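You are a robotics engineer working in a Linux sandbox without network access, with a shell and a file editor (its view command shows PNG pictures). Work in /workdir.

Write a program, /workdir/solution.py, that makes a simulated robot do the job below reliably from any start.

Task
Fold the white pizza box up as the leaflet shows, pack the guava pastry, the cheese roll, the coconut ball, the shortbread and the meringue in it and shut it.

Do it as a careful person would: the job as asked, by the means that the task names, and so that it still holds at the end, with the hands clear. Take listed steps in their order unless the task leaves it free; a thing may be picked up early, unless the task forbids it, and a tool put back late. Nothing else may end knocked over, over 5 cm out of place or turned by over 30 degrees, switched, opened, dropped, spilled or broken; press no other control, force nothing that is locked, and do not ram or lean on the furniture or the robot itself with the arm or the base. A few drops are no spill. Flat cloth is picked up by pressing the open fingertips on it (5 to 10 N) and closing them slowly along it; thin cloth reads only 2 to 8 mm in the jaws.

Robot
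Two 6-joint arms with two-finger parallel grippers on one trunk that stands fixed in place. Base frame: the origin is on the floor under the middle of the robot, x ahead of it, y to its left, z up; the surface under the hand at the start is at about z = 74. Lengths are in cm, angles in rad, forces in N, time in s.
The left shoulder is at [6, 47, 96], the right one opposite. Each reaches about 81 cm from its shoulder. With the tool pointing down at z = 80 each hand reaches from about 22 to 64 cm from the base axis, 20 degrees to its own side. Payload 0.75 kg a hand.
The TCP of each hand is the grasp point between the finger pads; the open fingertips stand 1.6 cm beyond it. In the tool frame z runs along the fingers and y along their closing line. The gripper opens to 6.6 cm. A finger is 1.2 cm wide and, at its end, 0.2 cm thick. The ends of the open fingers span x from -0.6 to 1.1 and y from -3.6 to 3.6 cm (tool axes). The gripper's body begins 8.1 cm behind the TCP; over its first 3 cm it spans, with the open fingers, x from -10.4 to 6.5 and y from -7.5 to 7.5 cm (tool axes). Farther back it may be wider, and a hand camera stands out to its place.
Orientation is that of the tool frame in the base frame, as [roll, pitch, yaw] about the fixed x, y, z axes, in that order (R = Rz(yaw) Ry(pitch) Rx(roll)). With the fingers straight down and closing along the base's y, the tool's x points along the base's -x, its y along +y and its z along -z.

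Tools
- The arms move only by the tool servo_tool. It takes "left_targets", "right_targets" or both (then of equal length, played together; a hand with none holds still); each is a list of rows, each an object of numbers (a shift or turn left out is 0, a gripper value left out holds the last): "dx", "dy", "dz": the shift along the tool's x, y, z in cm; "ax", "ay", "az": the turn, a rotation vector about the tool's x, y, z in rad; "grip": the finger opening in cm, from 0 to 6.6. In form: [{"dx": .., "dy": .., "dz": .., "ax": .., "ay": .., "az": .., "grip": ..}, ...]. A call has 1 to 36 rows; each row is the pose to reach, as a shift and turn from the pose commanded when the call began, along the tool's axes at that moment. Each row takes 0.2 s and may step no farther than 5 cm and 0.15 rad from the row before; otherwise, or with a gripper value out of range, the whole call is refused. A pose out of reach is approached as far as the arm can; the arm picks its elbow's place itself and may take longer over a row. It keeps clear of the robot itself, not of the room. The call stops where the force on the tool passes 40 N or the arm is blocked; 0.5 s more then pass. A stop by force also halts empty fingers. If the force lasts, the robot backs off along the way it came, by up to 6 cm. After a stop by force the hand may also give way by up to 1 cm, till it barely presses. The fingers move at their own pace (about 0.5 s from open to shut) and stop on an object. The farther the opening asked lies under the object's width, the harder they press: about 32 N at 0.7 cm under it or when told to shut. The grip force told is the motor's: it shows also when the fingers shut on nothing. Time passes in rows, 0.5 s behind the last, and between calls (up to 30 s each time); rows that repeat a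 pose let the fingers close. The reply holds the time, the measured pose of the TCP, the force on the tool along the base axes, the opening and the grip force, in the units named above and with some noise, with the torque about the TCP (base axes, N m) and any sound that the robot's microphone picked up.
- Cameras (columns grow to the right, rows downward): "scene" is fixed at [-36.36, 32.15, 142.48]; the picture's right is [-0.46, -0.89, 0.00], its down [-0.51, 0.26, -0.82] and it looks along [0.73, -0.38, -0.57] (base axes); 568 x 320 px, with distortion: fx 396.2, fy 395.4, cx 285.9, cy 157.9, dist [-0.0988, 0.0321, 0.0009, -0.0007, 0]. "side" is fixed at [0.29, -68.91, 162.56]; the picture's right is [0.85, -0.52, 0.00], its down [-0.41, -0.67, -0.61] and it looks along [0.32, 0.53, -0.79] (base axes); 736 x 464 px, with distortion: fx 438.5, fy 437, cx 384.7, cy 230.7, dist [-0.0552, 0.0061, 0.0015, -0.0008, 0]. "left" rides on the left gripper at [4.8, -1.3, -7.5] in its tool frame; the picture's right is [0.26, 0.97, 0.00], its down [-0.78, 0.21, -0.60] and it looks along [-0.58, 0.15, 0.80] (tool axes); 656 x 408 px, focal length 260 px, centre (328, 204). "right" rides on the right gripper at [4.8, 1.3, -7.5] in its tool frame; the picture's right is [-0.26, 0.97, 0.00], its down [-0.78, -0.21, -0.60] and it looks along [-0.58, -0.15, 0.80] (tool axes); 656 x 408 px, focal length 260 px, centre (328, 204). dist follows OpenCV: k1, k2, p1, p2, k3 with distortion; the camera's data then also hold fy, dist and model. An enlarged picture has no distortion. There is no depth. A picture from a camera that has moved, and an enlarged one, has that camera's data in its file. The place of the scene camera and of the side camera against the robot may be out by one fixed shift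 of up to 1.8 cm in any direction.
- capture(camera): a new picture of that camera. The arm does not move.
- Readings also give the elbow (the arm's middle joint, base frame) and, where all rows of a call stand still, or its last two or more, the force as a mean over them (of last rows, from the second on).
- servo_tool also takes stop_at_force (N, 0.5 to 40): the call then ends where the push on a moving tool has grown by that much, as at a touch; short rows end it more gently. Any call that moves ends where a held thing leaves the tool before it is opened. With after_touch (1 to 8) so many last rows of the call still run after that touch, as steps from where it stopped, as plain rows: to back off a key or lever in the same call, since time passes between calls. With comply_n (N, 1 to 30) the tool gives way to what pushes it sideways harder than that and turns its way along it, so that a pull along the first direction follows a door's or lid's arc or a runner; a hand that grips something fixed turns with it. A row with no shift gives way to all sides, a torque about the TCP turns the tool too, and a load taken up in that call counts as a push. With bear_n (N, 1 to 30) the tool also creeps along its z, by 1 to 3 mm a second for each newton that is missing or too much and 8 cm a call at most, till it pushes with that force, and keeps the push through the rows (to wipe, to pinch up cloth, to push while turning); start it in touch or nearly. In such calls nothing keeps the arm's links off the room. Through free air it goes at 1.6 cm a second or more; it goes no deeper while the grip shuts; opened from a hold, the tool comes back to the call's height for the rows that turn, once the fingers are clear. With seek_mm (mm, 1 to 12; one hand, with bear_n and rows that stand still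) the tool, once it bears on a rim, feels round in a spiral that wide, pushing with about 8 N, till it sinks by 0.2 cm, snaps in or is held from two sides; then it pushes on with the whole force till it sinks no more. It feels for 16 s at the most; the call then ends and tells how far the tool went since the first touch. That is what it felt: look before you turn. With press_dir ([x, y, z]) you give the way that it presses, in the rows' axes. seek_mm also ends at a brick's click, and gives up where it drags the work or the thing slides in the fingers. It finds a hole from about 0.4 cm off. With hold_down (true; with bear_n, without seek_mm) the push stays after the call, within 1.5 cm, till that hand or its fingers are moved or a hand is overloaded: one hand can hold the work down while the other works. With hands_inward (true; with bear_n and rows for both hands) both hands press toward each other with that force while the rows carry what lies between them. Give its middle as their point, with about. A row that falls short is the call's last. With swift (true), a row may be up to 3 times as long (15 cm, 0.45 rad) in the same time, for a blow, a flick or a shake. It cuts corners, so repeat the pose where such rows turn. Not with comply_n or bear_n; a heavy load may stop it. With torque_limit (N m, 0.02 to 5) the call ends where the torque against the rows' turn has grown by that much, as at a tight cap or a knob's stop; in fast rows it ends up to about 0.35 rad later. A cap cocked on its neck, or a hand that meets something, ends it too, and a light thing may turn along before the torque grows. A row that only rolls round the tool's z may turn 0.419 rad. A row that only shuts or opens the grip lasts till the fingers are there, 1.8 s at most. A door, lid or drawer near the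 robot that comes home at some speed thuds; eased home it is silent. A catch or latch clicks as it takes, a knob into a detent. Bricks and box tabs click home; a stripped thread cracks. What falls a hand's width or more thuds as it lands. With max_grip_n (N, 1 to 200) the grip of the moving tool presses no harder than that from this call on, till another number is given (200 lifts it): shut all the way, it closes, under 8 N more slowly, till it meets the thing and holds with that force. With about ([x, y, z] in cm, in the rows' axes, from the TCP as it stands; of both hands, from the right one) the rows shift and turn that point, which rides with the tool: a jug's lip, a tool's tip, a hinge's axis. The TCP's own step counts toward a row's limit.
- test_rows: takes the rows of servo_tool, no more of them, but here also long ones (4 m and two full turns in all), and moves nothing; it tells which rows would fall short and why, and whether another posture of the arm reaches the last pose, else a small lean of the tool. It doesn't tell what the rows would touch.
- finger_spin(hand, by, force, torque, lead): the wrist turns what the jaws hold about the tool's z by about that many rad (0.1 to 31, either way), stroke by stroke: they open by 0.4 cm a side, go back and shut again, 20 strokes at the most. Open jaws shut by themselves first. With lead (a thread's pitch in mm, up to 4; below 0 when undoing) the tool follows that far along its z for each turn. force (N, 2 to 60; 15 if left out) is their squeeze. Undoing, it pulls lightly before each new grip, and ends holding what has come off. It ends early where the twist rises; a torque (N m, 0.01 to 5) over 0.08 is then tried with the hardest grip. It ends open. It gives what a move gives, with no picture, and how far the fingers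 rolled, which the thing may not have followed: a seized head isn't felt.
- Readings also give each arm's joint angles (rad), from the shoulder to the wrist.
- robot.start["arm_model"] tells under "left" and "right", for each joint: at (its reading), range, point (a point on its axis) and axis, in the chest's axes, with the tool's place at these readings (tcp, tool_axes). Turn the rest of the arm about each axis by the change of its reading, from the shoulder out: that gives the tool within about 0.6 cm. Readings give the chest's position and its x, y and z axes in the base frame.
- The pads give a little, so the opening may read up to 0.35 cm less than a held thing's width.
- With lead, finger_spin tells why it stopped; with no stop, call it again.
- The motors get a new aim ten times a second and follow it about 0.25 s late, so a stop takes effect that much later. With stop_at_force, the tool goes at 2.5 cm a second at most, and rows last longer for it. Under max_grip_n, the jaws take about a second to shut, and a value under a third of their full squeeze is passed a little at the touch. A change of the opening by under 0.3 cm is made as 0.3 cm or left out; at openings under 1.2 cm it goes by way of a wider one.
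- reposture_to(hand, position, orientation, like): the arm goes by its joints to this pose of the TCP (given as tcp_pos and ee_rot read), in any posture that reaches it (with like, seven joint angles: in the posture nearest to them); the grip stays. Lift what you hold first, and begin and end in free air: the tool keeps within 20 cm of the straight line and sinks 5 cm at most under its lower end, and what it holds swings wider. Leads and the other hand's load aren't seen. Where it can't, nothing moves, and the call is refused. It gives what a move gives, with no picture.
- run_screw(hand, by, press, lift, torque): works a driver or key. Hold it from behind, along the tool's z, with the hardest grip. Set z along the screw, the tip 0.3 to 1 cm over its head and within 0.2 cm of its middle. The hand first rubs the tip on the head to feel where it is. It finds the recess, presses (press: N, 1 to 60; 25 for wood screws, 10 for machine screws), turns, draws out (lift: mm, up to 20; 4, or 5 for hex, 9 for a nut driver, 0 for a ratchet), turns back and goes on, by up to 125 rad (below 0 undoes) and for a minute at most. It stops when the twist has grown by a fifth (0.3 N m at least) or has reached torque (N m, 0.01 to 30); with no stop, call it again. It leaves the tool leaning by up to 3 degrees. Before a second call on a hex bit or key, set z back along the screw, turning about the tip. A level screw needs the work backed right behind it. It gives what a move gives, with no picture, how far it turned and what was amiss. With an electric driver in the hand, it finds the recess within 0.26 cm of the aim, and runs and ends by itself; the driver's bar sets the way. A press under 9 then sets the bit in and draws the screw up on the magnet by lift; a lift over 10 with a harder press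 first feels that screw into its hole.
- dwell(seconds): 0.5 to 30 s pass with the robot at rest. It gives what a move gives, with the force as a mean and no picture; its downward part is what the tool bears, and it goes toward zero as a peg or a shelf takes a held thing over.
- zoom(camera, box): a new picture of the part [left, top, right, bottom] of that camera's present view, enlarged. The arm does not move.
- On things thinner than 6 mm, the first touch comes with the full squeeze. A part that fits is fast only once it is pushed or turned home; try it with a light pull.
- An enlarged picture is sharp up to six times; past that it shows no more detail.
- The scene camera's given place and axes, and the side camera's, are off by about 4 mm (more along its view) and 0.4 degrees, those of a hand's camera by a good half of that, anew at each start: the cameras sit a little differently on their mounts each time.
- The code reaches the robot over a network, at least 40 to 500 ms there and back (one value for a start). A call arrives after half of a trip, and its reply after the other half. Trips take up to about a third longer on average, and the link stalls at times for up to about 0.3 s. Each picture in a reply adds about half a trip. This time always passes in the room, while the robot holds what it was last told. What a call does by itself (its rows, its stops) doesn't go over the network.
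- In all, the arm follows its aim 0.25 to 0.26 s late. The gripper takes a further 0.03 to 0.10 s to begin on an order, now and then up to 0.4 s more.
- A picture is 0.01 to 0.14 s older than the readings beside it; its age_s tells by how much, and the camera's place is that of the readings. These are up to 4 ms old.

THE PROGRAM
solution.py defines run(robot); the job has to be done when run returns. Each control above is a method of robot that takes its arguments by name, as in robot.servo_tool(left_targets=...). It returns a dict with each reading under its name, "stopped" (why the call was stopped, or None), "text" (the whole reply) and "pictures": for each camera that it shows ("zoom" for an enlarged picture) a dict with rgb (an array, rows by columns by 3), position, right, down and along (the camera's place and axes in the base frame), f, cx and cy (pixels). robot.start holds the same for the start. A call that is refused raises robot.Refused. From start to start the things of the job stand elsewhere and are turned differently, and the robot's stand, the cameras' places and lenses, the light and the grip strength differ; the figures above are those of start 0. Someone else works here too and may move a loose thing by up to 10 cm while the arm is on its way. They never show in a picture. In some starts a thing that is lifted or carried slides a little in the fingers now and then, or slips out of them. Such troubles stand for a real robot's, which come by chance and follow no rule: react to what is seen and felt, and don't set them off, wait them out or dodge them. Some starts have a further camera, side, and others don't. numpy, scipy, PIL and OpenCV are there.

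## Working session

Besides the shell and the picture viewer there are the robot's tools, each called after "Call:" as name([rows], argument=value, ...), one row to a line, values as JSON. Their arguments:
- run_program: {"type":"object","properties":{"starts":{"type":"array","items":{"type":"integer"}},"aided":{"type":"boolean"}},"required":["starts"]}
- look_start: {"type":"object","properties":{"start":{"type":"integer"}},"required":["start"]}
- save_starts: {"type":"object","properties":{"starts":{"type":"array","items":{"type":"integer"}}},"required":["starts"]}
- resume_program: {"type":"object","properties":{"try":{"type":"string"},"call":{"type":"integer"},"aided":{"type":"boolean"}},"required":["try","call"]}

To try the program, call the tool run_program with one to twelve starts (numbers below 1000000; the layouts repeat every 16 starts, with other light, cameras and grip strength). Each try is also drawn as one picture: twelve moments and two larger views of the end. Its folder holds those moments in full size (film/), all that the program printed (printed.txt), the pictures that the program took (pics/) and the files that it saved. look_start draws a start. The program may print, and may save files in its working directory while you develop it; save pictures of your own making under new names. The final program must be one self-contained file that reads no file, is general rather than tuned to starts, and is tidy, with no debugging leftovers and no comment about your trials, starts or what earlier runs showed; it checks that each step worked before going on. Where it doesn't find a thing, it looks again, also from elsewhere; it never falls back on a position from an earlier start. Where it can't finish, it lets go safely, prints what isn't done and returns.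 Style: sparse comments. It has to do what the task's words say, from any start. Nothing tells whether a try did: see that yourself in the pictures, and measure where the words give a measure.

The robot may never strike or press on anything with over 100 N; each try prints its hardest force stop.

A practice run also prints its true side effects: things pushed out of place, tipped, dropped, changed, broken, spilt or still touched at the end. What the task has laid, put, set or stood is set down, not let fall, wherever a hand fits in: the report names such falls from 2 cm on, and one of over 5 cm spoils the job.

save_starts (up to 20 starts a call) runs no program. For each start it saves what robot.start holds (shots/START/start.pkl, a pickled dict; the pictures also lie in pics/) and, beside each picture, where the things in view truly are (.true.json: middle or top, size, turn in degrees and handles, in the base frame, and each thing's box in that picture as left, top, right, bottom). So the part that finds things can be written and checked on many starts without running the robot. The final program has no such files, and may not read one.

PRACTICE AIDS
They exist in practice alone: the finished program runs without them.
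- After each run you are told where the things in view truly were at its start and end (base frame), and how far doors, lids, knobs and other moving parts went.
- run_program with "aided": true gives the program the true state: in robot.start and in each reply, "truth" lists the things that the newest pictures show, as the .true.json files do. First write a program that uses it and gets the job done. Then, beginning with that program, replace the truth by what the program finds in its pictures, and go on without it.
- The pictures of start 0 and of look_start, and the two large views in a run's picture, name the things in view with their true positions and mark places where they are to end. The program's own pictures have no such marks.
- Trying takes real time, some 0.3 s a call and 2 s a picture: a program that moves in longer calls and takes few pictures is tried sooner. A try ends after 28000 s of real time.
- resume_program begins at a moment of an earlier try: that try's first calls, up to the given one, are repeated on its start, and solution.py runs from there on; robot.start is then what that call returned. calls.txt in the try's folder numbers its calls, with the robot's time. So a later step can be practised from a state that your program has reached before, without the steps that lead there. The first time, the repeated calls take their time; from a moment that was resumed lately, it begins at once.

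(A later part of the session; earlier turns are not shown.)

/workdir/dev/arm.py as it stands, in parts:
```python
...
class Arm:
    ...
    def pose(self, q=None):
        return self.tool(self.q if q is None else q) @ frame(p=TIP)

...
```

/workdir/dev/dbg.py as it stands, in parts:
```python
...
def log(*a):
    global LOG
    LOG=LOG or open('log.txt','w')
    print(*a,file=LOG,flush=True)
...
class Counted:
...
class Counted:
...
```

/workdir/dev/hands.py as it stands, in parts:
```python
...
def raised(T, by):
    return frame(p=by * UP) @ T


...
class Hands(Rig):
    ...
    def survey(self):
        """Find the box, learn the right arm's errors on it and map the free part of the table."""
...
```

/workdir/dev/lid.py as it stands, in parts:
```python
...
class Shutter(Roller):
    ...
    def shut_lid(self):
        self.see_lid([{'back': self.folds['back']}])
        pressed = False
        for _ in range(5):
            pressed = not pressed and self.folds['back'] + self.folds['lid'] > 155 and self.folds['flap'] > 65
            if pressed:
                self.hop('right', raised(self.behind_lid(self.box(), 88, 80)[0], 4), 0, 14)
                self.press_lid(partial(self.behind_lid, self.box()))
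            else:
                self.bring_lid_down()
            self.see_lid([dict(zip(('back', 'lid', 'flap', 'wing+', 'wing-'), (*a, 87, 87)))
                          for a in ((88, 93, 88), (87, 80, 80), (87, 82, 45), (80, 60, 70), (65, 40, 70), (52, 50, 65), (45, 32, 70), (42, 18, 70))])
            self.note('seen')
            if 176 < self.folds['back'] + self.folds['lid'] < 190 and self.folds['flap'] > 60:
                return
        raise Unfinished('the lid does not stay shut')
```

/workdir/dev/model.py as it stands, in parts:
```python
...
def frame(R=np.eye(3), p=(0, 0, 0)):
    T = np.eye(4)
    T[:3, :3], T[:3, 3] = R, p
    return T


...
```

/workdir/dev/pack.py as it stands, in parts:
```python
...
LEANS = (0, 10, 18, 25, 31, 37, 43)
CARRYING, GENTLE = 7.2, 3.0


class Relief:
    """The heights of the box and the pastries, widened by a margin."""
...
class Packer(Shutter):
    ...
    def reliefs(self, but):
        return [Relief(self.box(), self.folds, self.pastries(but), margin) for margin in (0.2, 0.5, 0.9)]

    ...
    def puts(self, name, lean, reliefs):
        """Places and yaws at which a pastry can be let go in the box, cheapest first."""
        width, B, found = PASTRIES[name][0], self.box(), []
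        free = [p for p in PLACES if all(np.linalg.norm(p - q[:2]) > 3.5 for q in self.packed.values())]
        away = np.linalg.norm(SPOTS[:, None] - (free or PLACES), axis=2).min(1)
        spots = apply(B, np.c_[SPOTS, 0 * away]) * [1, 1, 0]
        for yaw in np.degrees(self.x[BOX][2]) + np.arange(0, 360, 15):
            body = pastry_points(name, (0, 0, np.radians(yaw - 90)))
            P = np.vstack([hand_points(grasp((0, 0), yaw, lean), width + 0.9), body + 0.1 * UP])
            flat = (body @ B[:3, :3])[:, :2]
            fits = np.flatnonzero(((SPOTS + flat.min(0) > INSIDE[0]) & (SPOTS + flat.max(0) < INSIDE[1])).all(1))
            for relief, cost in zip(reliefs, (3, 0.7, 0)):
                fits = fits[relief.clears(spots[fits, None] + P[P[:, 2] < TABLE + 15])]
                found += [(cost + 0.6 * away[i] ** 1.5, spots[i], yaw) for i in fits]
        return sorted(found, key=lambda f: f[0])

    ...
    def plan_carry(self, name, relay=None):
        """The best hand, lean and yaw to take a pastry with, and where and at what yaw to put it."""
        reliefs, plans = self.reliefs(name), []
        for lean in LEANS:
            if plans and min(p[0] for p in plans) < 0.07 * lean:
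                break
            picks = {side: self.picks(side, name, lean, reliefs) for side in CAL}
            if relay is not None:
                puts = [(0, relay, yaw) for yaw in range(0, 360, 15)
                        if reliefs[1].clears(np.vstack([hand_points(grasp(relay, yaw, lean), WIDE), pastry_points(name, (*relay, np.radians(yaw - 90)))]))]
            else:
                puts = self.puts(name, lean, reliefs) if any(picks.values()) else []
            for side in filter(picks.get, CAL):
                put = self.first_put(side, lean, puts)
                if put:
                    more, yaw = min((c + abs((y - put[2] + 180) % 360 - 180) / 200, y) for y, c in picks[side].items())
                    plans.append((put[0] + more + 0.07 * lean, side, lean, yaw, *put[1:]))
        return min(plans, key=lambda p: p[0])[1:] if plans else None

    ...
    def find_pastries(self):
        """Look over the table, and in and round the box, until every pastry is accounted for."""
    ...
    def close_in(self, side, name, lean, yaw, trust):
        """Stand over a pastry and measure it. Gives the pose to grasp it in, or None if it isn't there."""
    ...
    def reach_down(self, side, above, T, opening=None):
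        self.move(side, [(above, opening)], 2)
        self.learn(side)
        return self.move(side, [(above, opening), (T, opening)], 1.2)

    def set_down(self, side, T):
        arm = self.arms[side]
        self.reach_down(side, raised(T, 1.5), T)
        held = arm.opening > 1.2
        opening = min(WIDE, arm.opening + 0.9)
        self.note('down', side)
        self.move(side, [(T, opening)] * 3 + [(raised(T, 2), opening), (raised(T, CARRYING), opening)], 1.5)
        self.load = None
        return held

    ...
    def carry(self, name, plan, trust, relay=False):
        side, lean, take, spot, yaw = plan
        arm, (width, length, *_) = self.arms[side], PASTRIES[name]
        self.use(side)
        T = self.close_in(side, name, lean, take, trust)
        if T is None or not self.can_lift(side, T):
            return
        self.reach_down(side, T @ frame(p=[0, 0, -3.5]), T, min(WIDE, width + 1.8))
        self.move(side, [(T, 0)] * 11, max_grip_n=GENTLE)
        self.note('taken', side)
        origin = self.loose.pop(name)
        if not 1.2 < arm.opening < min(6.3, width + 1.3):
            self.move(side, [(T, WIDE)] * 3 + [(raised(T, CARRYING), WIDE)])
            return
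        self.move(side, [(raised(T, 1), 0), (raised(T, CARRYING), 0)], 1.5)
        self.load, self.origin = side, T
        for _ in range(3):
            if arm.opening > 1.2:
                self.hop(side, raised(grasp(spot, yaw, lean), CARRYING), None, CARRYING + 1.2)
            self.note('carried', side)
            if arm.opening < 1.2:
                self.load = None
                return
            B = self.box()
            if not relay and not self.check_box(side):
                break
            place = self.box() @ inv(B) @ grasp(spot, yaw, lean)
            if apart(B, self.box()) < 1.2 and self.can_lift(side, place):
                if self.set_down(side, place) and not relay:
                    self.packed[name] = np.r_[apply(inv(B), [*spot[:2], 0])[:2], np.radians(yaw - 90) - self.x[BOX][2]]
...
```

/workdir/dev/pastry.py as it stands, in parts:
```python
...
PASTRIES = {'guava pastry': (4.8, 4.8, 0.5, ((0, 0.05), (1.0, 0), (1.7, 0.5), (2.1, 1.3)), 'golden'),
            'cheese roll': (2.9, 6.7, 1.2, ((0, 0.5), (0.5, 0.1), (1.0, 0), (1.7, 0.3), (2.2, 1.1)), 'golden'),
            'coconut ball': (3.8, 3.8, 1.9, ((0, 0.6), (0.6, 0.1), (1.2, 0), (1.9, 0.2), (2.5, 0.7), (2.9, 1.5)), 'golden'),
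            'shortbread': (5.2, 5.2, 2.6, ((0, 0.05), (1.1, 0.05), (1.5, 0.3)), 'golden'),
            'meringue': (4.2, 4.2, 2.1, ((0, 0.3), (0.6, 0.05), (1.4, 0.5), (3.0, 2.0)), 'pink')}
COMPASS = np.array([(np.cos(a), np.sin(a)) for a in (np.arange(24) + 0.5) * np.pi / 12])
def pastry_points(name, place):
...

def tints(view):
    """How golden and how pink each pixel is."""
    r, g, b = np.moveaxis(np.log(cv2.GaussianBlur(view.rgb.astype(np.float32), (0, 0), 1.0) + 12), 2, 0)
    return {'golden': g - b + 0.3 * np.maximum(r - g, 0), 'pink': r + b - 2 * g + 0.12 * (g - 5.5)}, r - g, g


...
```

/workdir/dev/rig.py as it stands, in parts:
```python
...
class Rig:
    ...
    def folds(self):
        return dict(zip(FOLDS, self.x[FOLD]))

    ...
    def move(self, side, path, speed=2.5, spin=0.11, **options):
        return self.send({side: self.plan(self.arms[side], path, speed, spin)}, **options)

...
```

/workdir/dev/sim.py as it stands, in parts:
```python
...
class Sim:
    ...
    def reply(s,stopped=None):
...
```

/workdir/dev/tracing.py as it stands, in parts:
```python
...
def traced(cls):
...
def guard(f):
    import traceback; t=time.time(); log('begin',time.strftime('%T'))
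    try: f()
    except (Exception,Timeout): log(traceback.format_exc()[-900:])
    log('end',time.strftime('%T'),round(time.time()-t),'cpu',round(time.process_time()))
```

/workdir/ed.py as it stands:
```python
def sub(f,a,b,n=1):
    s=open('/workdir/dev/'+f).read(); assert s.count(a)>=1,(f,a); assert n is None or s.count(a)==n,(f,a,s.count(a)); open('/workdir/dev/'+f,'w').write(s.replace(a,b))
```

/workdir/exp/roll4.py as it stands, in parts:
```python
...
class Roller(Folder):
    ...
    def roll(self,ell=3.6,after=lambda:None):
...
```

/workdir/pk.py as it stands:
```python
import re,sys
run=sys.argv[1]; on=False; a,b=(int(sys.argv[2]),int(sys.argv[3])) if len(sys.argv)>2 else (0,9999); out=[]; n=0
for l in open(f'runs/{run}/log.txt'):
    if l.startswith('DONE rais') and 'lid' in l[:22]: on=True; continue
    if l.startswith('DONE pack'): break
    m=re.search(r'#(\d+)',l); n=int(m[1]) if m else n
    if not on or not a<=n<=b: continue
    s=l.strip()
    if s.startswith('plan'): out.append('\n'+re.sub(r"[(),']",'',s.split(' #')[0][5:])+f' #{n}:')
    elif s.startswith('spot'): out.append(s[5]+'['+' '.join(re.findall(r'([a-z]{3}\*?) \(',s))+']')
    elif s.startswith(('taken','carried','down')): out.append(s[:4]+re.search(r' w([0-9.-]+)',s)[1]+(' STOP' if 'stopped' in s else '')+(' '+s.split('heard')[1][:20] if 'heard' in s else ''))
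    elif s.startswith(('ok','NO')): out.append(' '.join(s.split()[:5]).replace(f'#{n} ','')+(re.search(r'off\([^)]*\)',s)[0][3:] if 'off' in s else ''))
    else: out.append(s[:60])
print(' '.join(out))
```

```bash
cd /workdir; cat dev/arm.py | sed -n 1,124p
```

```text
from model import *

TABLE = 74.0
TIP = np.array([0.3, 0.0, 1.6])
DOWN = np.diag([-1.0, 1.0, -1.0])
JOINTS = [0, 1, 3, 4, 5, 6]
STIFFNESS = 100 * np.array([74.0, 230, 222, 47, 170, 10])
MOUNT = {'left': frame(rv([-0.543, -0.418, 1.264]), [4.76, -1.258, -7.504]),
         'right': frame(rv([-0.448, -0.582, 1.760]), [4.775, 1.262, -7.464])}


def inv(T):
    return frame(T[:3, :3].T, -T[:3, :3].T @ T[:3, 3])


def gap(A, B):
    """Shift and turn that take pose A to pose B, in the outer frame's axes."""
    return np.r_[B[:3, 3] - A[:3, 3], rvec(B[:3, :3] @ A[:3, :3].T)]


def nudge(T, d):
    return frame(rv(d[3:]) @ T[:3, :3], T[:3, 3] + d[:3])


class Arm:
    """Kinematics of one arm. Poses are those of the point between the fingertips."""

    def __init__(self, side, start):
        m = start['arm_model'][side]
        chest = frame(np.array(start['chest axes']).T, start['chest position'])
        self.side = side
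        self.at = np.array(m['at'])[JOINTS]
        self.range = np.array(m['range'])[JOINTS]
        self.point = apply(chest, np.array(m['point'])[JOINTS])
        self.axis = np.array(m['axis'])[JOINTS] @ chest[:3, :3].T
        self.axis /= np.linalg.norm(self.axis, axis=1)[:, None]
        self.cross = [np.cross(np.eye(3), a) for a in self.axis]
        self.home = chest @ frame(Rot.from_matrix(np.array(m['tool_axes']).T).as_matrix(), m['tcp'])
        self.cal = np.zeros(15)
        self.band = np.radians([0.2, 0.55, 0.5, 0.25, 0.2, 0.35])
        self.bias = np.zeros(6)
        self.doubt = np.tile(np.diag(np.radians([0.4, 0.15]) ** 2), (6, 1, 1))
        self.read(start)
        self.settle()
        self.grip = self.opening

    def settle(self):
        """Take the reading as the command, as the robot does after a stop."""
        self.aim, self.sent = self.q.copy(), self.chain(self.q)[0]
        self.way, self.push, self.led = np.zeros(6), np.zeros(6), np.zeros(6)
        self.doubt[:, 0, 0] += np.radians(0.4) ** 2

    def lead(self, q, push):
        """How far the joints' commands must lie ahead for a force and torque at the tips."""
        if not push.any():
            return np.zeros(6)
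        T, J, _ = self.chain(q)
        return J.T @ np.r_[push[:3], push[3:] + np.cross(T[:3, :3] @ TIP, push[:3])] / STIFFNESS

    def chain(self, q):
        R, p = np.eye(3), np.zeros(3)
        axes, points = np.zeros((6, 3)), np.zeros((6, 3))
        for i, a in enumerate(q - self.at):
            axes[i], points[i] = R @ self.axis[i], R @ self.point[i] + p
            K = self.cross[i]
            R = R @ (np.eye(3) + np.sin(a) * K + (1 - np.cos(a)) * K @ K)
            p = points[i] - R @ self.point[i]
        T = frame(R, p) @ self.home
        return T, np.vstack([np.cross(axes, T[:3, 3] - points).T, axes.T]), points

    def invert(self, T, q, steps=12):
        for _ in range(steps):
            now, J, _ = self.chain(q)
            e = gap(now, T) * [1, 1, 1, 20, 20, 20]
            if e @ e < 1e-5:
                break
            J = J * np.array([1, 1, 1, 20, 20, 20])[:, None]
            step = np.linalg.solve(J.T @ J + 0.05 * np.eye(6), J.T @ e)
            q = q + step / max(1.0, abs(step).max() / 0.4)
        return q, np.linalg.norm(e)

    def read(self, reply):
        s = self.side
        T = frame(Rot.from_euler('xyz', reply[s + '_ee_rot']).as_matrix(), reply[s + '_tcp_pos'])
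        joints = np.array(reply[s + '_joint angles'])[JOINTS]
        self.q = (joints + self.invert(T, joints)[0]) / 2
        self.opening = reply[s + '_opening']
        self.force = np.array(reply[s + '_wrist_force'])

    def tool(self, q, cal=None):
        cal = self.cal if cal is None else cal
        return frame(p=cal[12:]) @ self.chain(q + cal[:6])[0]

    def camera(self, cal, q):
        return self.tool(q, cal) @ nudge(MOUNT[self.side], np.r_[cal[6:9], cal[9:12]])

    def pose(self, q=None):
        return self.tool(self.q if q is None else q) @ frame(p=TIP)

    def solve(self, T, q, steps=12):
        q, miss = self.invert(frame(p=-self.cal[12:]) @ T @ frame(p=-TIP), q + self.cal[:6], steps)
        return q - self.cal[:6], miss

    def allows(self, q):
        return bool((q > self.range[:, 0] + 0.04).all() and (q < self.range[:, 1] - 0.04).all() and q[2] > 0.36 and q[4] > 0.17)

    def slack(self, T):
        """About how far the wrist would lie within the arm's length."""
        return 61.5 - np.linalg.norm(T[:3, 3] - 21.6 * T[:3, 2] - self.point[1])

    def spans(self, T):
        return self.slack(T) > 0

    def posture(self, T):
        """Joint angles for a pose with the elbow up and the wrist not flipped, or None."""
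        if not self.spans(T):
            return None
        wrist = T[:3, 3] - 21.6 * T[:3, 2] - self.point[1]
        swing = np.arctan2(wrist[1], wrist[0]) * np.sign(self.axis[0][2])
        q = np.array([swing, 0.3, 1.3, 0.0, 1.5, 0.0])
        q[5] = rvec(self.pose(q)[:3, :3].T @ T[:3, :3])[2]
        q, miss = self.solve(T, q, 40)
        q[5] = (q[5] + np.pi) % (2 * np.pi) - np.pi
        return q if miss < 0.1 and self.allows(q) else None
```

```bash
cd /workdir; python3 - <<'E'
from ed import sub
sub('lid.py',"self.folds['back'] + self.folds['lid'] > 155 and self.folds['flap'] > 65","self.folds['back'] + self.folds['lid'] > 155 and self.folds['flap'] > 30")
sub('lid.py',"< 190 and self.folds['flap'] > 60:","< 190 and self.folds['flap'] > 30:")
sub('pack.py',"CARRYING, GENTLE = 7.2, 3.0\n","CARRYING, GENTLE = 7.2, 3.0\n# Soft pastries dent before the grip's force limit acts, so the jaws stop at these openings.\nSNUG = {'guava pastry': 4.0, 'cheese roll': 2.25}\n")
sub('pack.py',"""            body = pastry_points(name, (0, 0, np.radians(yaw - 90)))
""","""            body = pastry_body(name, (0, 0, np.radians(yaw - 90)))
""")
sub('pack.py',"WIDE), pastry_points(name, (*relay,","WIDE), pastry_body(name, (*relay,")
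sub('pastry.py',"def tints(view):",'''def pastry_body(name, place):
    """Points all round a pastry's lower part, along its straight sides too."""
    rings = pastry_points(name, place).reshape(-1, len(COMPASS), 3)[:3]
    ends = len(COMPASS) // 4
    sides = np.linspace(rings[:, ends - 1::ends], np.roll(rings, -1, 1)[:, ends - 1::ends], 8)[1:-1]
    return np.vstack([rings.reshape(-1, 3), sides.reshape(-1, 3)])


def tints(view):''')
sub('pack.py',"""    def set_down(self, side, T):
        arm = self.arms[side]
        self.reach_down(side, raised(T, 1.5), T)
        held = arm.opening > 1.2
""","""    def holds(self, side):
        arm = self.arms[side]
        return arm.opening > 1.2 and (arm.opening > arm.grip + 0.1 or self.reply[side + '_grip_force'] > 1.2)

    def set_down(self, side, T):
        arm = self.arms[side]
        self.reach_down(side, raised(T, 1.5), T)
        held = self.holds(side)
""")
sub('pack.py',"""        self.move(side, [(T, 0)] * 11, max_grip_n=GENTLE)
""","""        shutting = [*np.linspace(width + 1.4, SNUG[name], 7), *[None] * 6] if name in SNUG else [0] * 11
        self.move(side, [(T, w) for w in shutting], max_grip_n=GENTLE)
""")
sub('pack.py',"if not 1.2 < arm.opening < min(6.3, width + 1.3):","if not self.holds(side) or arm.opening > min(6.3, width + 1.3):")
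sub('pack.py',"[(raised(T, 1), 0), (raised(T, CARRYING), 0)]","[(raised(T, 1), None), (raised(T, CARRYING), None)]")
sub('pack.py',"            if arm.opening > 1.2:\n","            if self.holds(side):\n")
sub('pack.py',"            if arm.opening < 1.2:\n","            if not self.holds(side):\n")
E
cat > solution.py <<'E'
import sys; sys.path[:0]=['/workdir/dev','/workdir/exp']
from tracing import *
from job import *
def test(g):
    g.survey(); g.find_pastries()
    for k in range(3):
      for name in ('cheese roll','guava pastry'):
        for lean in LEANS:
            side,picks=next(((s,p) for s in ('left','right') for p in [g.picks(s,name,lean,g.reliefs(name))] if p),(None,None))
            if picks: break
        g.use(side); arm=g.arms[side]; width=PASTRIES[name][0]
        T=g.close_in(side,name,lean,min(picks,key=picks.get),True)
        if T is None: continue
        shutting = [*np.linspace(width + 1.4, SNUG[name], 7), *[None] * 6]
        def say(t): log(name[:3],t,arm.opening,g.reply[side+'_grip_force'],g.reply['stopped'] or '')
        if k==0:
            P=arm.pose(arm.aim); g.move(side, [(P, w) for w in shutting], max_grip_n=GENTLE); say('empty'); g.move(side,[(raised(P,1),None)]); say('empty')
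        g.reach_down(side, T @ frame(p=[0, 0, -3.5]), T, min(WIDE, width + 1.8))
        g.move(side, [(T, w) for w in shutting], max_grip_n=GENTLE); say('taken')
        g.move(side, [(raised(T, 1), None), (raised(T, CARRYING), None)], 1.5); say('up')
        log(name[:3],'held',g.set_down(side,T))
def run(robot):
    g=traced(Job)(Counted(robot))
    guard(lambda: test(g))
E
cd dev; python3 -c "
from pack import *
P=pastry_body('guava pastry',(0,0,0)); print(P.shape); print(P[72:].round(1)[::7])"
```

```text
(144, 3)
[[ 1.4  2.3 74.4]
 [ 2.4 -1.4 75.4]
 [-0.8 -2.3 74.4]
 [-1.9  0.8 76.1]
 [ 0.3  2.4 75.4]
 [ 1.9 -0.3 76.1]
 [ 0.3 -2.4 75.4]
 [-2.3 -0.8 74.4]
 [-0.8  1.9 76.1]
 [ 2.3  1.4 74.4]
 [ 1.4 -1.9 76.1]]
```

Call:
run_program(starts=[86,87,67])

```text
start 86: the program ran to its end; ended at 121 s after 63 calls; force stops 0; side effects: none; picture: runs/060_start86/film.png
truly, at the start (base frame, cm): white pizza box middle [39.6, -26.8, 74.1], turned -178.0 degrees; guava pastry middle [58.7, 1.4, 75.4], turned 97.0 degrees; white pizza box inside top [39.6, -27.0, 74.3], turned -178.0 degrees; cheese roll middle [57.5, 9.8, 75.5], turned 97.0 degrees; coconut ball middle [50.1, 1.1, 75.8], turned 92.0 degrees; shortbread middle [46.7, 9.3, 75.3], turned 92.0 degrees; meringue middle [41.4, 0.7, 75.9], turned 94.0 degrees; white pizza box right side middle [26.1, -27.4, 74.1], turned to 0.0 degrees (shut 90.0, open 0.0); white pizza box back wall middle [40.1, -38.9, 74.1], turned to -0.0 degrees (shut 90.0, open 0.0); white pizza box front wall middle [39.1, -14.7, 74.1], turned to -0.0 degrees (shut 90.0, open 0.0); white pizza box right back ear middle [26.6, -39.4, 74.1], turned to 0.0 degrees (shut 90.0, open 0.0); white pizza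 box wall top middle [39.0, -12.0, 74.1], turned to -0.0 degrees (shut 90.0, open 0.0); white pizza box right front ear middle [25.6, -15.1, 74.1], turned to -0.0 degrees (shut 90.0, open 0.0); white pizza box left side middle [53.2, -26.2, 74.1], turned to 0.0 degrees (shut 90.0, open 0.0); white pizza box inner wall middle [38.9, -9.3, 74.1], turned to 0.0 degrees (shut 90.0, open 0.0); white pizza box left back ear middle [53.7, -38.2, 74.1], turned to 0.0 degrees (shut 90.0, open 0.0)
truly, at the end (base frame, cm): white pizza box middle [39.6, -26.8, 74.1], turned -178.0 degrees; guava pastry middle [59.3, 2.1, 75.4], turned 76.0 degrees; white pizza box inside top [39.6, -27.0, 74.3], turned -178.0 degrees; cheese roll middle [54.2, 10.7, 75.5], turned 92.0 degrees; coconut ball middle [50.1, 1.1, 75.8], turned 92.0 degrees; shortbread middle [46.6, 9.3, 75.3], turned 92.0 degrees; meringue middle [41.4, 0.7, 75.9], turned 94.0 degrees; baking sheet middle [49.9, 5.3, 74.4], turned 92.0 degrees; white pizza box left front ear middle [52.7, -14.0, 74.1], turned to -0.0 degrees (shut 90.0, open 0.0); white pizza box inner wall middle [38.9, -9.3, 74.1], turned to 0.0 degrees (shut 90.0, open 0.0); white pizza box wall top middle [39.0, -12.0, 74.1], turned to -0.0 degrees (shut 90.0, open 0.0); white pizza box front wall middle [39.1, -14.7, 74.1], turned to -0.0 degrees (shut 90.0, open 0.0); white pizza box right lid wing middle [28.0, -51.2, 74.1], turned to 0.0 degrees (shut 90.0, open 0.0); white pizza box left side middle [53.2, -26.2, 74.1], turned to 0.0 degrees (shut 90.0, open 0.0); white pizza box right back ear middle [26.6, -39.4, 74.1], turned to 0.0 degrees (shut 90.0, open 0.0); white pizza box lid middle [40.6, -50.4, 74.1], turned to 0.0 degrees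 (shut 90.0, open 0.0)
truly, parts that move: white pizza box right side turns from 90 (shut) to 0 (open) degrees: 0 at the start, 0 to 0 on the way, 0 at the end; white pizza box back wall turns from 90 (shut) to 0 (open) degrees: -0 at the start, -0 to -0 on the way, -0 at the end; white pizza box front wall turns from 90 (shut) to 0 (open) degrees: -0 at the start, -0 to -0 on the way, -0 at the end; white pizza box right back ear turns from 90 (shut) to 0 (open) degrees: 0 at the start, 0 to 0 on the way, 0 at the end; white pizza box wall top turns from 90 (shut) to 0 (open) degrees: -0 at the start, -0 to -0 on the way, -0 at the end; white pizza box right front ear turns from 90 (shut) to 0 (open) degrees: -0 at the start, -0 to -0 on the way, -0 at the end; white pizza box left side turns from 90 (shut) to 0 (open) degrees: 0 at the start, 0 to 0 on the way, 0 at the end; white pizza box inner wall turns from 90 (shut) to 0 (open) degrees: 0 at the start, 0 to 0 on the way, 0 at the end

start 87: the program ran to its end; ended at 164 s after 87 calls; force stops 0; side effects: none; picture: runs/060_start87/film.png
truly, at the start (base frame, cm): white pizza box middle [36.3, -27.1, 74.1], turned 166.0 degrees; guava pastry middle [47.1, 19.9, 75.4], turned -130.0 degrees; white pizza box inside top [36.2, -27.3, 74.3], turned 166.0 degrees; cheese roll middle [41.9, 13.3, 75.5], turned -130.0 degrees; coconut ball middle [53.4, 13.9, 75.8], turned -135.0 degrees; shortbread middle [49.7, 5.7, 75.3], turned -135.0 degrees; meringue middle [59.6, 7.8, 75.9], turned -133.0 degrees; baking sheet middle [50.4, 10.8, 74.4], turned -134.0 degrees; white pizza box right front ear middle [26.1, -12.0, 74.1], turned to -0.0 degrees (shut 90.0, open 0.0); white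 pizza box front wall middle [39.2, -15.4, 74.1], turned to -0.0 degrees (shut 90.0, open 0.0); white pizza box wall top middle [39.8, -12.7, 74.1], turned to -0.0 degrees (shut 90.0, open 0.0); white pizza box right side middle [23.1, -23.8, 74.1], turned to 0.0 degrees (shut 90.0, open 0.0); white pizza box inner wall middle [40.5, -10.1, 74.1], turned to 0.0 degrees (shut 90.0, open 0.0); white pizza box left front ear middle [52.4, -18.5, 74.1], turned to -0.0 degrees (shut 90.0, open 0.0); white pizza box right back ear middle [20.2, -35.5, 74.1], turned to 0.0 degrees (shut 90.0, open 0.0); white pizza box back wall middle [33.4, -38.8, 74.1], turned to -0.0 degrees (shut 90.0, open 0.0)
truly, at the end (base frame, cm): white pizza box middle [36.3, -27.1, 74.1], turned 166.0 degrees; guava pastry middle [47.0, 20.2, 75.4], turned -125.0 degrees; white pizza box inside top [36.2, -27.3, 74.3], turned 166.0 degrees; cheese roll middle [42.3, 13.3, 75.5], turned -131.0 degrees; coconut ball middle [53.4, 13.9, 75.8], turned -135.0 degrees; shortbread middle [49.7, 5.7, 75.3], turned -135.0 degrees; meringue middle [59.6, 7.8, 75.9], turned -133.0 degrees; baking sheet middle [50.4, 10.8, 74.4], turned -134.0 degrees; white pizza box lid middle [30.6, -50.0, 74.1], turned to 0.0 degrees (shut 90.0, open 0.0); white pizza box back wall middle [33.4, -38.8, 74.1], turned to -0.0 degrees (shut 90.0, open 0.0); white pizza box inner wall middle [40.5, -10.1, 74.1], turned to 0.0 degrees (shut 90.0, open 0.0); white pizza box right lid wing middle [18.3, -47.3, 74.1], turned to 0.0 degrees (shut 90.0, open 0.0); white pizza box lid flap middle [27.9, -60.8, 74.1], turned to 0.0 degrees (shut 90.0, open 0.0); white pizza box left lid wing middle [42.7, -53.4, 74.1], turned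 to 0.0 degrees (shut 90.0, open 0.0); white pizza box right back ear middle [20.2, -35.5, 74.1], turned to 0.0 degrees (shut 90.0, open 0.0); white pizza box left back ear middle [46.5, -42.0, 74.1], turned to 0.0 degrees (shut 90.0, open 0.0)
truly, parts that move: white pizza box right front ear turns from 90 (shut) to 0 (open) degrees: -0 at the start, -0 to -0 on the way, -0 at the end; white pizza box front wall turns from 90 (shut) to 0 (open) degrees: -0 at the start, -0 to -0 on the way, -0 at the end; white pizza box wall top turns from 90 (shut) to 0 (open) degrees: -0 at the start, -0 to -0 on the way, -0 at the end; white pizza box right side turns from 90 (shut) to 0 (open) degrees: 0 at the start, 0 to 0 on the way, 0 at the end; white pizza box inner wall turns from 90 (shut) to 0 (open) degrees: 0 at the start, 0 to 0 on the way, 0 at the end; white pizza box left front ear turns from 90 (shut) to 0 (open) degrees: -0 at the start, -0 to -0 on the way, -0 at the end; white pizza box right back ear turns from 90 (shut) to 0 (open) degrees: 0 at the start, 0 to 0 on the way, 0 at the end; white pizza box back wall turns from 90 (shut) to 0 (open) degrees: -0 at the start, -0 to -0 on the way, -0 at the end

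start 67: the program ran to its end; ended at 163 s after 89 calls; force stops 0; side effects: none; picture: runs/060_start67/film.png
truly, at the start (base frame, cm): white pizza box middle [34.3, -25.3, 74.1], turned -166.0 degrees; guava pastry middle [36.3, 13.4, 75.4], turned -40.0 degrees; white pizza box inside top [34.3, -25.4, 74.3], turned -166.0 degrees; cheese roll middle [42.9, 8.1, 75.5], turned -40.0 degrees; coconut ball middle [42.4, 19.6, 75.8], turned -45.0 degrees; shortbread middle [50.5, 15.9, 75.3], turned -45.0 degrees; meringue middle [48.4, 25.8, 75.9], turned -43.0 degrees; white pizza box front wall middle [31.4, -13.5, 74.1], turned to -0.0 degrees (shut 90.0, open 0.0); white pizza box wall top middle [30.7, -10.9, 74.1], turned to -0.0 degrees (shut 90.0, open 0.0); white pizza box inner wall middle [30.1, -8.3, 74.1], turned to 0.0 degrees (shut 90.0, open 0.0); white pizza box left front ear middle [44.5, -10.1, 74.1], turned to -0.0 degrees (shut 90.0, open 0.0); baking sheet middle [45.4, 16.7, 74.4], turned -44.0 degrees; white pizza box right front ear middle [18.2, -16.6, 74.1], turned to -0.0 degrees (shut 90.0, open 0.0); white pizza box left side middle [47.4, -22.0, 74.1], turned to 0.0 degrees (shut 90.0, open 0.0); white pizza box right side middle [21.1, -28.5, 74.1], turned to 0.0 degrees (shut 90.0, open 0.0); white pizza box back wall middle [37.2, -37.0, 74.1], turned to -0.0 degrees (shut 90.0, open 0.0)
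truly, at the end (base frame, cm): white pizza box middle [34.3, -25.3, 74.1], turned -166.0 degrees; guava pastry middle [36.0, 12.5, 75.4], turned -41.0 degrees; white pizza box inside top [34.3, -25.4, 74.3], turned -166.0 degrees; cheese roll middle [42.3, 8.9, 75.5], turned -39.0 degrees; coconut ball middle [42.4, 19.6, 75.8], turned -45.0 degrees; shortbread middle [50.5, 15.9, 75.3], turned -45.0 degrees; meringue middle [48.4, 25.8, 75.9], turned -43.0 degrees; baking sheet middle [45.4, 16.7, 74.4], turned -44.0 degrees; white pizza box inner wall middle [30.1, -8.3, 74.1], turned to 0.0 degrees (shut 90.0, open 0.0); white pizza box wall top middle [30.7, -10.9, 74.1], turned to -0.0 degrees (shut 90.0, open 0.0); white pizza box left front ear middle [44.5, -10.1, 74.1], turned to -0.0 degrees (shut 90.0, open 0.0); white pizza box front wall middle [31.4, -13.5, 74.1], turned to -0.0 degrees (shut 90.0, open 0.0); white pizza box right lid wing middle [27.8, -51.5, 74.1], turned to 0.0 degrees (shut 90.0, open 0.0); white pizza box right back ear middle [24.0, -40.2, 74.1], turned to 0.0 degrees (shut 90.0, open 0.0); white pizza box lid middle [39.9, -48.2, 74.1], turned to 0.0 degrees (shut 90.0, open 0.0); white pizza box back wall middle [37.2, -37.0, 74.1], turned to -0.0 degrees (shut 90.0, open 0.0)
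truly, parts that move: white pizza box front wall turns from 90 (shut) to 0 (open) degrees: -0 at the start, -0 to -0 on the way, -0 at the end; white pizza box wall top turns from 90 (shut) to 0 (open) degrees: -0 at the start, -0 to -0 on the way, -0 at the end; white pizza box inner wall turns from 90 (shut) to 0 (open) degrees: 0 at the start, 0 to 0 on the way, 0 at the end; white pizza box left front ear turns from 90 (shut) to 0 (open) degrees: -0 at the start, -0 to -0 on the way, -0 at the end; white pizza box right front ear turns from 90 (shut) to 0 (open) degrees: -0 at the start, -0 to -0 on the way, -0 at the end; white pizza box left side turns from 90 (shut) to 0 (open) degrees: 0 at the start, 0 to 0 on the way, 0 at the end; white pizza box right side turns from 90 (shut) to 0 (open) degrees: 0 at the start, 0 to 0 on the way, 0 at the end; white pizza box back wall turns from 90 (shut) to 0 (open) degrees: -0 at the start, -0 to -0 on the way, -0 at the end
```

```bash
cd /workdir; for s in 86 87 67; do grep -E "^(che|gua|Trace|[A-Z])" runs/060_start$s/log.txt | tr '\n' '|' | cut -c1-900; echo; done; grep spot runs/060_start86/log.txt | cut -c1-150 | tail -12
```

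```text
che taken 2.21 0.0 |che up 2.21 0.0 |che held False|che taken 2.37 3.8 |che up 2.37 3.8 |che held True|gua taken 4.19 2.6 |gua up 4.19 2.7 |gua held True|

che empty 2.12 0.1 |che empty 2.12 0.1 |che taken 2.44 3.9 |che up 2.44 3.5 |che held True|gua empty 3.91 0.1 |gua empty 3.91 0.0 |gua taken 4.22 2.4 |gua up 4.22 2.4 |gua held True|che taken 2.48 3.6 |che up 2.47 3.1 |che held True|gua taken 4.08 4.1 |gua up 4.08 3.5 |gua held True|che taken 2.4 4.3 |che up 2.4 4.4 |che held True|gua taken 4.23 2.9 |gua up 4.23 2.5 |gua held True|

che empty 2.11 0.0 |che empty 2.11 0.0 |che taken 2.37 3.2 |che up 2.37 3.4 |che held True|gua empty 4.06 0.0 |gua empty 4.06 0.0 |gua taken 4.22 3.1 |gua up 4.22 2.7 |gua held True|che taken 2.43 3.2 |che up 2.43 3.2 |che held True|gua taken 4.26 2.6 |gua up 4.22 3.0 |gua held True|che taken 2.37 3.9 |che up 2.37 4.2 |che held True|gua taken 4.35 2.1 |gua up 4.35 1.6 |gua held True|

   spot l #20 sho (47.9 11.5 0) m0.09 | gua (60.0 3.9 3) m0.19 | che (58.8 12.1 99) m0.10 | coc (51.1 3.6 0) m0.06 | mer (42.3 3.3 0) m0.13
   spot l #22 che (58.0 10.2 99) m0.07
   spot l #24 gua (57.5 2.3 6) m0.16
   spot l #26 sho (59.7 1.6 0) m0.29
   spot l #28 
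   spot l #30 
   spot l #39 gua (59.5 1.4 6) m0.18 | che (54.6 10.5 93) m0.10
   spot l #41 che (54.8 11.1 93) m0.07
   spot l #43 che (54.6 10.7 93) m0.08
   spot l #52 
   spot l #54 
   spot l #56 gua (59.7 0.6 6) m0.27
```

```bash
cd /workdir; python3 - <<'E'
from ed import sub
sub('pack.py',"arm.opening > arm.grip + 0.1 or self.reply[side + '_grip_force'] > 1.2","arm.opening > arm.grip + 0.3 or self.reply[side + '_grip_force'] > 0.7")
E
cat dev/fold.py; python3 pk.py 059_start80 | cut -c1-700
```

```text
from hands import *

# name: (middle of the stroke on the crease, way out, panels that rise together)
FLAPS = {'side+': ((11.15, 0), (1, 0), ['side+']), 'side-': ((-11.15, 0), (-1, 0), ['side-']),
         'wing+': ((10.65, -25), (1, 0), ['wing+']), 'wing-': ((-10.65, -25), (-1, 0), ['wing-']),
         'flap': ((0, -32.78), (0, -1), ['flap']), 'top': ((0, 14.45), (0, 1), ['top', 'inner']),
         'front': ((0, 9.65), (0, 1), ['front', 'top', 'inner'])}
LENGTH = {'side': 4.8, 'wing': 4.05, 'flap': 4.12, 'front': 4.8, 'top': 0.69, 'inner': 4.58}
CURL = ('top', 'inner')
BENCH = (41.0, -29.0)
STANDING = 82.0
FLARE = 0.094


def turn2(degrees):
    c, s = np.cos(np.radians(degrees)), np.sin(np.radians(degrees))
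    return np.array([[c, -s], [s, c]])


def outer_face(chain):
    """Points along the lower face of hinged panels, given as (name, fold) from the first crease on."""
    root, angle, out = np.zeros(2), 0.0, []
    for name, fold in chain:
        angle, length = angle + max(fold, 0), LENGTH[name.strip('+-')]
        out.append(root + np.c_[np.linspace(0, length, 50), np.full(50, -THICK / 2)] @ turn2(angle).T)
        root = root + turn2(angle)[:, 0] * length
    return np.vstack(out)


def span(chain, depth=0.0, tilt=0.0):
    """Opening at which the outer finger meets a flap while the inner tip stands behind its crease."""
    a, b = ((outer_face(chain) + [depth + 0.2, -THICK / 2]) @ turn2(tilt)).T
    return (a - FLARE * b)[b >= min(-0.3, b.max() - 0.01)].max() - 0.2


class Stance:
    """Hand poses astride a crease, with the inner fingertip on the panel behind it."""

    def __init__(self, box, point, way, yaw=None, lean=0.0):
        self.box, self.point, self.way = box, np.array([*point, THICK]), np.array([*way, 0.0])
        self.yaw = (0 if way[1] else np.pi / 2) if yaw is None else yaw
        self.lean = lean

    def __call__(self, depth, tilt, opening, lift=0.0, down=0.0, inward=0.0, share=0.0, grip=None):
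        lean = np.radians(self.lean)
        R = rv(np.cross(self.way, UP) * np.radians(tilt))
        half = R @ self.way * (opening / 2 + 0.2)
        foot = self.point - (depth + 0.2) * self.way + (lift + 0.5 * abs(lean)) * UP
        T = frame(R @ rv(self.way * lean) @ rv(UP * self.yaw) @ DOWN, foot + half)
        force = self.box[:3, :3] @ (-down * UP - inward * self.way)
        return (self.box @ T, opening if grip is None else grip,
                np.r_[force, np.cross(self.box[:3, :3] @ half * (share - 1), force)])

    def step_on(self, depth):
        """Down past the flap's edge with room to spare, then in to the depth and onto the card."""
        return [self(depth - 1, 0, WIDE, lift=7), self(depth - 1, 0, WIDE, lift=1.2), self(depth, 0, WIDE, lift=0.7),
                self(depth, 0, WIDE, lift=0.1), self(depth, 0, WIDE, down=19, inward=3)]

    def depth(self, arm):
        """How far behind the crease the inner fingertip stands."""
        tips = apply(inv(self.box) @ arm.pose(), [[0, s * (arm.opening / 2 + 0.2), 0] for s in (1, -1)])
        return ((self.point - tips) @ self.way).max() - 0.2


class Folder(Hands):
    def chain(self, name, more=0.0):
        return [(n, self.folds[n] + more * (n == name)) for n in FLAPS[name][2]]

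    def angle(self, name):
        return max(0.0, self.folds[name] + self.folds['inner'] * (name == 'top'))

    def stance(self, name, box=None):
        """A stance that the wrist can tilt in; it leans sideways if it must and the flap is already off the table."""
        arm, flat, best = self.arms['right'], self.angle(name) < 9 and name != 'front', None
        for lean, half_turns in [(k, n) for k in ((0,) if flat else (0, -12, 12, -20, 20)) for n in (0, 1)]:
            S = Stance(self.box() if box is None else box, *FLAPS[name][:2], lean=lean)
            S.yaw -= np.pi * half_turns
            q, S.most = arm.posture(S(2, 0, 4.5)[0]), 0
            for tilt in range(12, 52, 3) if q is not None else ():
                q, miss = arm.solve(S(2, tilt, 4.5)[0], q)
                if miss > 0.1 or not arm.allows(q) or q[4] < 0.22:
                    break
                S.most = tilt
            if S.most >= (15 if flat else 51) and (best is None or S.most > best.most + 3):
                best = S
            if S.most == 51:
                break
        return best

    def step_off(self, S, path, depth):
        """Open and straighten the hand while it still holds the card down, then lift it."""
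        arm = self.arms['right']
        for _ in range(2):
            if self.move('right', path + [S(depth, 0, WIDE, lift=0.5), S(min(depth, 3.5), 0, WIDE, lift=7 + 3 * (self.folds['top'] > 70))]):
                return self.learn('right')
            path = [(raised(arm.pose(arm.aim), 0.3), WIDE)]
        self.let_go()

    def pry(self, name, attempt=0, most=44):
        """Pinch a low flap's edge against the card behind its crease, and tilt the hand to raise it."""
        S, arm, rest = self.stance(name), self.arms['right'], self.angle(name)
        S.point += np.cross(S.way, UP) * (0, 1.5, -1.5)[attempt % 3]
        reach = 5.65 if name == 'front' else span(self.chain(name))
        flat = rest < 4 and name != 'front'
        tilt = -(2.3, 2.8, 2.0, 3.2)[attempt % 4] if flat else -1.2
        squeeze = ((11.5, 10, 12.5)[attempt % 3] if flat else 10 if rest < 9 else 7.5) - 2.5 * (name == 'top' and attempt < 2)
        d = WIDE - 0.45 - reach
        way_in = [S(d - 1.5, tilt, WIDE, lift=k) for k in (9, 1.2)] if name == 'front' else [S(d, tilt, WIDE, lift=6)]
        ok = self.move('right', way_in + [S(d, tilt, WIDE, lift=k) for k in (1.1, 0.15)] + [S(d, tilt, WIDE, down=17, share=0.5)]
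                       + [S(d, tilt, reach + d - 0.6, down=17, inward=2, share=0.5)] * 3, 1.5, max_grip_n=squeeze)
        if name == 'front':
            ok = ok and self.move('right', [S(d, tilt, reach + d - 0.6, down=17, inward=2, grip=reach + d - 1.6)] * 3)
        self.note('close')
        w, d = arm.opening, S.depth(arm)
        tilts = [t for t in (-0.5, 1, 2.5, 4, 6, 8, 10, 12, 14, 16, 18, 21, 24, 27, 30, 33, 36, 39, 42, 44, 48) if t <= min(most, S.most)]
        if ok:
            self.move('right', [S(d, t, w - t * (t + 2 * rest) / 2400, down=23 if flat else 21, inward=8 if flat else 6,
                                  grip=max(0, w - 1 - t / 25)) for t in tilts], 1.0, 0.09, onward=False)
            self.note('tilt')
        d = S.depth(arm)
        self.step_off(S, [S(d, tilts[-1] * 0.6, min(WIDE, arm.opening + 1), down=12), S(d, 0, WIDE, down=12)] * ok, d)

    def sweep(self, name, top):
        """Close the outer finger on a raised flap, whose edge slides up it as the flap bends over."""
        S, rest = self.stance(name), self.angle(name)
        d = min(4.2 if top > 140 else 3.6, WIDE - 0.5 - span(self.chain(name)))

        def at(angle, slack=0.0, **push):
            tilt = np.clip(angle - (68 if name == 'top' else 80), 0, 48)
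            return S(d, tilt, np.clip(span(self.chain(name, angle - rest), d, tilt) + slack, 0, WIDE), **push)

        angles = np.linspace(rest, top, int((top - rest) / 7) + 2)
        self.move('right', S.step_on(d) + [at(a, down=21, inward=4) for a in angles] + [at(top, down=23, inward=4)] * 8 * (top > 140),
                  2, 0.11, max_grip_n=13)
        self.note(f'sweep {d:.1f} {top:.0f}')
        self.step_off(S, [at(a, 0.2, down=15) for a in np.linspace(min(top, 145), 85, 5)[1:]] + [S(d, 0, WIDE, down=12)], d)

    def flatten(self, name):
        """Lay a raised flap right over onto the card behind its crease."""
        S = self.stance(name)
        d = min(4.7 if name == 'top' else 5.3, WIDE - 0.2 - span(self.chain(name)))
        arc = [(20, 6.3), (35, 5.5), (45, 4.0), (45, 3.0), (45, 1.9)]
        if name != 'top':
            tips = [turn2(a)[:, 0] * 2.7 + [d + 0.2, 0] for a in (75, 90, 112, 135, 155, 170, 179, 179)]
            arc = [(np.degrees(np.arctan2(z, x)), min(WIDE, np.hypot(x, z) - 0.3)) for x, z in tips]
        self.move('right', S.step_on(d) + [S(d, *p, down=20, inward=3) for p in arc], 2, 0.11, max_grip_n=15)
        self.note(f'flatten {d:.1f}')
        self.step_off(S, [S(d, *p, down=15) for p in arc[-2::-1]] + [S(d, 0, WIDE, down=12)], d)

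    def holding(self, S, depth, tilt, front=STANDING, **more):
        chain = [('front', front)] + [(n, self.folds[n]) for n in CURL]
        return S(depth, tilt, min(WIDE, span(chain, depth, tilt) - 0.1), **more)

    def stand_front_up(self, S, top=STANDING):
        """Close the outer finger on the front wall till it stands, then lean the hand out of the inner wall's way."""
        rest, chain = min(self.folds['front'], 69), self.chain('front')
        across = outer_face(chain)[:, 0]
        d = min(max(3.5, 0.6 - across.min()), WIDE - 0.3 - span(chain))
        entry = np.clip((WIDE - across.max() - across.min()) / 2, d - 0.8, d)
        path = [S(entry, 0, WIDE, lift=1.2), S(d, 0, WIDE, lift=1), S(d, 0, WIDE, lift=0.1), S(d, 0, WIDE, down=19, inward=3)]
        most = np.interp(d, [2.9, 4.0], [47, 41.5])
        for angle in np.linspace(rest, top, 9):
            x, z = outer_face([('front', angle)] + chain[1:])[-1]
            tilt = np.clip(0.9 * (angle - rest), np.degrees(np.arctan2(-x - d, z)) - 9, most)
            path.append(self.holding(S, d, tilt, angle, down=20, inward=4))
        path += [self.holding(S, d, t, top, down=20, inward=4) for t in np.linspace(tilt, most, int((most - tilt) / 9) + 2)[1:]]
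        self.hop('right', S(entry, 0, WIDE, lift=10)[0], WIDE, 10)
        ok = self.move('right', path, 2, 0.1, max_grip_n=15)
        self.note('raised')
        return ok, d, most

    def let_front_go(self, S, ok, depth, tilt):
        way = [self.holding(S, depth, t, front, down=15) for t, front in ((tilt, STANDING), (30, 72), (15, 58))]
        self.step_off(S, way * ok + [S(depth, 5, WIDE, down=12)], depth)

    def lookout(self, name):
        """Where the hand stands to look at a flap."""
        depth, lift = (6.5, 10) if name == 'front' else (4.5, 8) if name == 'top' else (2.5, 8)
        return (self.stance(name) or Stance(self.box(), *FLAPS[name][:2]))(depth, 0, WIDE, lift=lift)[0]

    def curls(self, *eased):
        """The top and inner folds as they are, the more bent of the two eased by these amounts."""
        curl = max(CURL, key=self.folds.get)
        return [{**{n: self.folds[n] for n in CURL}, curl: self.folds[curl] - k} for k in eased]

    def judge(self, name):
        """See where a flap has come to rest."""
        point, way, _ = FLAPS[name]
        yaw = 0 if way[0] else 90
        stands, angles = [self.lookout(name), self.facing(point, yaw), self.facing(point, yaw + 45)], range(0, 95, 13)
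        if name == 'front':
            guesses = [{'front': a, **curl, **{e: max(self.folds[e], 44 + a / 1.6) for e in ('fear+', 'fear-')}}
                       for a in (5, 22, 38, 54) for curl in self.curls(0, 12)]
            return self.inspect([stands[1], stands[0], stands[2]], guesses, ['front'], 2, 11)
        if name.startswith('side') and self.folds[name] > 45:
            for ear in ('fear', 'bear'):
                self.expect(ear + name[-1], -5, 4)
        guesses = [dict(zip(CURL, pair)) for a in angles for pair in ((a, 0), (0, a))] if name == 'top' else [{name: a} for a in angles]
        if name != 'top' and self.folds[name] > 25:
            return self.inspect([stands[1], stands[0], stands[2]], guesses, [name], 2, 8)
        self.inspect(stands, guesses, [name], 1, 7)

    def can_crease(self, name, box):
        S = Stance(box, *FLAPS[name][:2])
        first = S(min(2.6, WIDE - 0.5 - span(self.chain(name)) - (self.angle(name) >= 30)), -2, WIDE)[0]
        if not all(self.reaches('right', T) for T in (first, raised(first, 7))):
            return False
        S = self.stance(name, box)
        return S is not None and off_platform(S(4.2, S.most, 2.4)[0])

    def crease(self, name, enough, leniency=5):
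        """Bend a flap again and again until it stays up at the angle wanted."""
        deep = pries = 0
        self.fixed -= set(FLAPS[name][2])
        for _ in range(24):
            if self.angle(name) >= enough - leniency * deep and (deep or not name.startswith(('wing', 'side'))):
                return
            if not self.make_room(BENCH, lambda box: self.can_crease(name, box)):
                raise Unfinished(f'there is no room to fold the {name}')
            if np.linalg.norm(gap(self.lookout(name), self.arms['right'].pose()) * [1, 1, 0.5, 9, 9, 9]) > 3.5:
                self.stand_over(lambda: self.lookout(name), height=10 if self.folds['top'] > 30 else 8)
                continue
            before = self.angle(name)
            if name == 'front' and before < 27:
                self.pry(name, 0, 48 if before < 15 else 42)
            elif name == 'front':
                S = self.stance(name)
                self.let_front_go(S, *self.stand_front_up(S, 88))
                deep += 1
            elif before < 30:
                self.pry(name, pries)
                pries += 1
            elif before < (64 if name.startswith('wing') else 58):
                self.sweep(name, 133)
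            else:
                self.sweep(name, 137 if name == 'flap' else 147) if name in ('flap', *SIDES) else self.flatten(name)
                deep += 1
            self.note('up')
            self.judge(name)
        raise Unfinished(f'the {name} does not stay up')

    def swing_ear(self, name, pivot, arc, back):
        """With one fingertip planted inside the corner, swing the other round it, taking the ear along."""
        sx, sy = (1 if name[-1] == '+' else -1), (1 if name[0] == 'f' else -1)

        def at(box, swing, opening, **more):
            way = (sx * np.sin(np.radians(swing)), sy * np.cos(np.radians(swing)))
            return Stance(box, (sx * pivot[0], sy * pivot[1]), way, -np.radians(swing) * sx * sy)(0, 5, opening, **more)

        if not self.make_room(BENCH, lambda box: all(self.reaches('right', at(box, *p)[0]) for p in arc)):
            raise Unfinished(f'there is no room to fold the {name}')
        self.stand_over(lambda: at(self.box(), *arc[0], lift=7)[0])
        B = self.box()
        ok = self.move('right', [at(B, *arc[0], lift=1), at(B, *arc[0], lift=0.1)] + [at(B, *p, down=18) for p in arc[:1] + arc],
                       2, 0.11, max_grip_n=200)
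        self.note('ear')
        if ok and self.move('right', [at(B, *p, down=15) for p in back] + [at(B, *back[-1], lift=0.7), at(B, back[-1][0], WIDE, lift=7)], 2.5, 0.125):
            self.learn('right')
        else:
            self.let_go()
        side = 'side' + name[-1]
        if side not in self.fixed:
            self.expect(side, min(self.folds[side], 69), 5)
        corner = (9.5 * sx, 9.5 * sy)
        self.inspect([self.arms['right'].pose(self.arms['right'].aim), self.facing(corner, 90 * sy), self.facing(corner, 45 * sy)],
                     [{name: a} for a in range(0, 95, 18)], [name])

    def tuck_ear(self, name):
        arc = ((40, 6.6), (20, 6.0), (0, 5.2), (-20, 4.2), (-32, 3.2), (-38, 2.3))
        for _ in range(5):
            if self.folds[name] > 55:
                return
            self.swing_ear(name, (9.8, 5.7), arc, (arc[-2], (-10, 5.5)))
        raise Unfinished(f'the {name} does not stay in')

    def press_ear(self, name):
        """Bend an ear farther, so that it doesn't lean on the wall that rises against it."""
        arc = ((35, 6.4), (35, 5.0), (41, 3.7), (55, 3.0), (68, 2.8), (85, 2.9), (104, 3.3))
        arc += ((110, 3.6),) if name[0] == 'f' else ((115, 4.0), (119, 4.55))
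        for _ in range(2):
            if self.folds[name] < (73 if name[0] == 'f' else 82):
                self.swing_ear(name, (4.6, 7.0), arc, arc[-2:1:-1] + tuple((35, w) for w in np.arange(3.9, 5.8, 0.25)))
ok l n385 s0.88(-0.3 -0.4 -0.5) l[coc gua mer] l[] l[sho coc gua che mer] 
cheese roll left 0 435 1 [25.8 -6.6] #355: l[che] l[che] take2.34 carr2.34 ok l n125 s0.63(-0.4 -0.3 -0.4) down2.34 ok l n208 s0.82(-0.3 -0.3 -0.6) l[che*] 
shortbread left 10 300 300 [32.1 -7.8] #370: l[sho gua mer] l[sho gua mer] take5.08 carr5.08 ok l n202 s0.67(-0.3 -0.4 -0.7) down5.08 ok l n291 s0.76(-0.4 -0.4 -0.7) l[sho*] 
guava pastry left 31 258 270 [ 32.1 -14.2] #385: l[gua] l[gua] take4.23 carr4.23 ok l n182 s0.78(-0.5 -0.4 -0.6) down4.23 ok l n273 s0.81(-0.5 -0.4 -0.7) l[] 
meringue right 31 430 195 [ 25.6 -14.2] #400: r[mer] r[mer] take3.99 carr3.99 ok r n56 s0.74(-0.5 -0.5 -0.8) down3.99 ok r n85 s0.72(-0.4 -0.5 -1.0) r[] 
coconut ball left 18 270 270 [37.6 -5.9] #416: l[coc] l[coc] take3.71 carr3.74 ok l n175 s0.74(-0.3 -0.5 -0.8) down3.74 ok l n299 s0.76(-0.3 -0.6 -0.8) l[coc*] ok r n309 s0.87(-0.4 -0.5 -0.3) r[coc* che* gua*] ok r n263 s0.88(-0.4 -0.4 -0.6) r[coc* mer*] ok r n267 s0.94(-0.4 -0.3 -0.7) r[gua* mer*] l[coc* che* sho*] l[] l[] l[] l[] l[coc*] r[coc* che* gua*] r[coc*] r[coc*] r[coc*] r[] l[coc* gua*] l[] l[] l[] l[] l[] r[coc* che*] r[che*] r[] r[coc*] r[coc* che* mer*] l[coc* gua* mer*] l[] l[] l[] l[] l[che* mer*] r[gua* mer*] r[coc* che* mer*] r[] r[] r[]
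```

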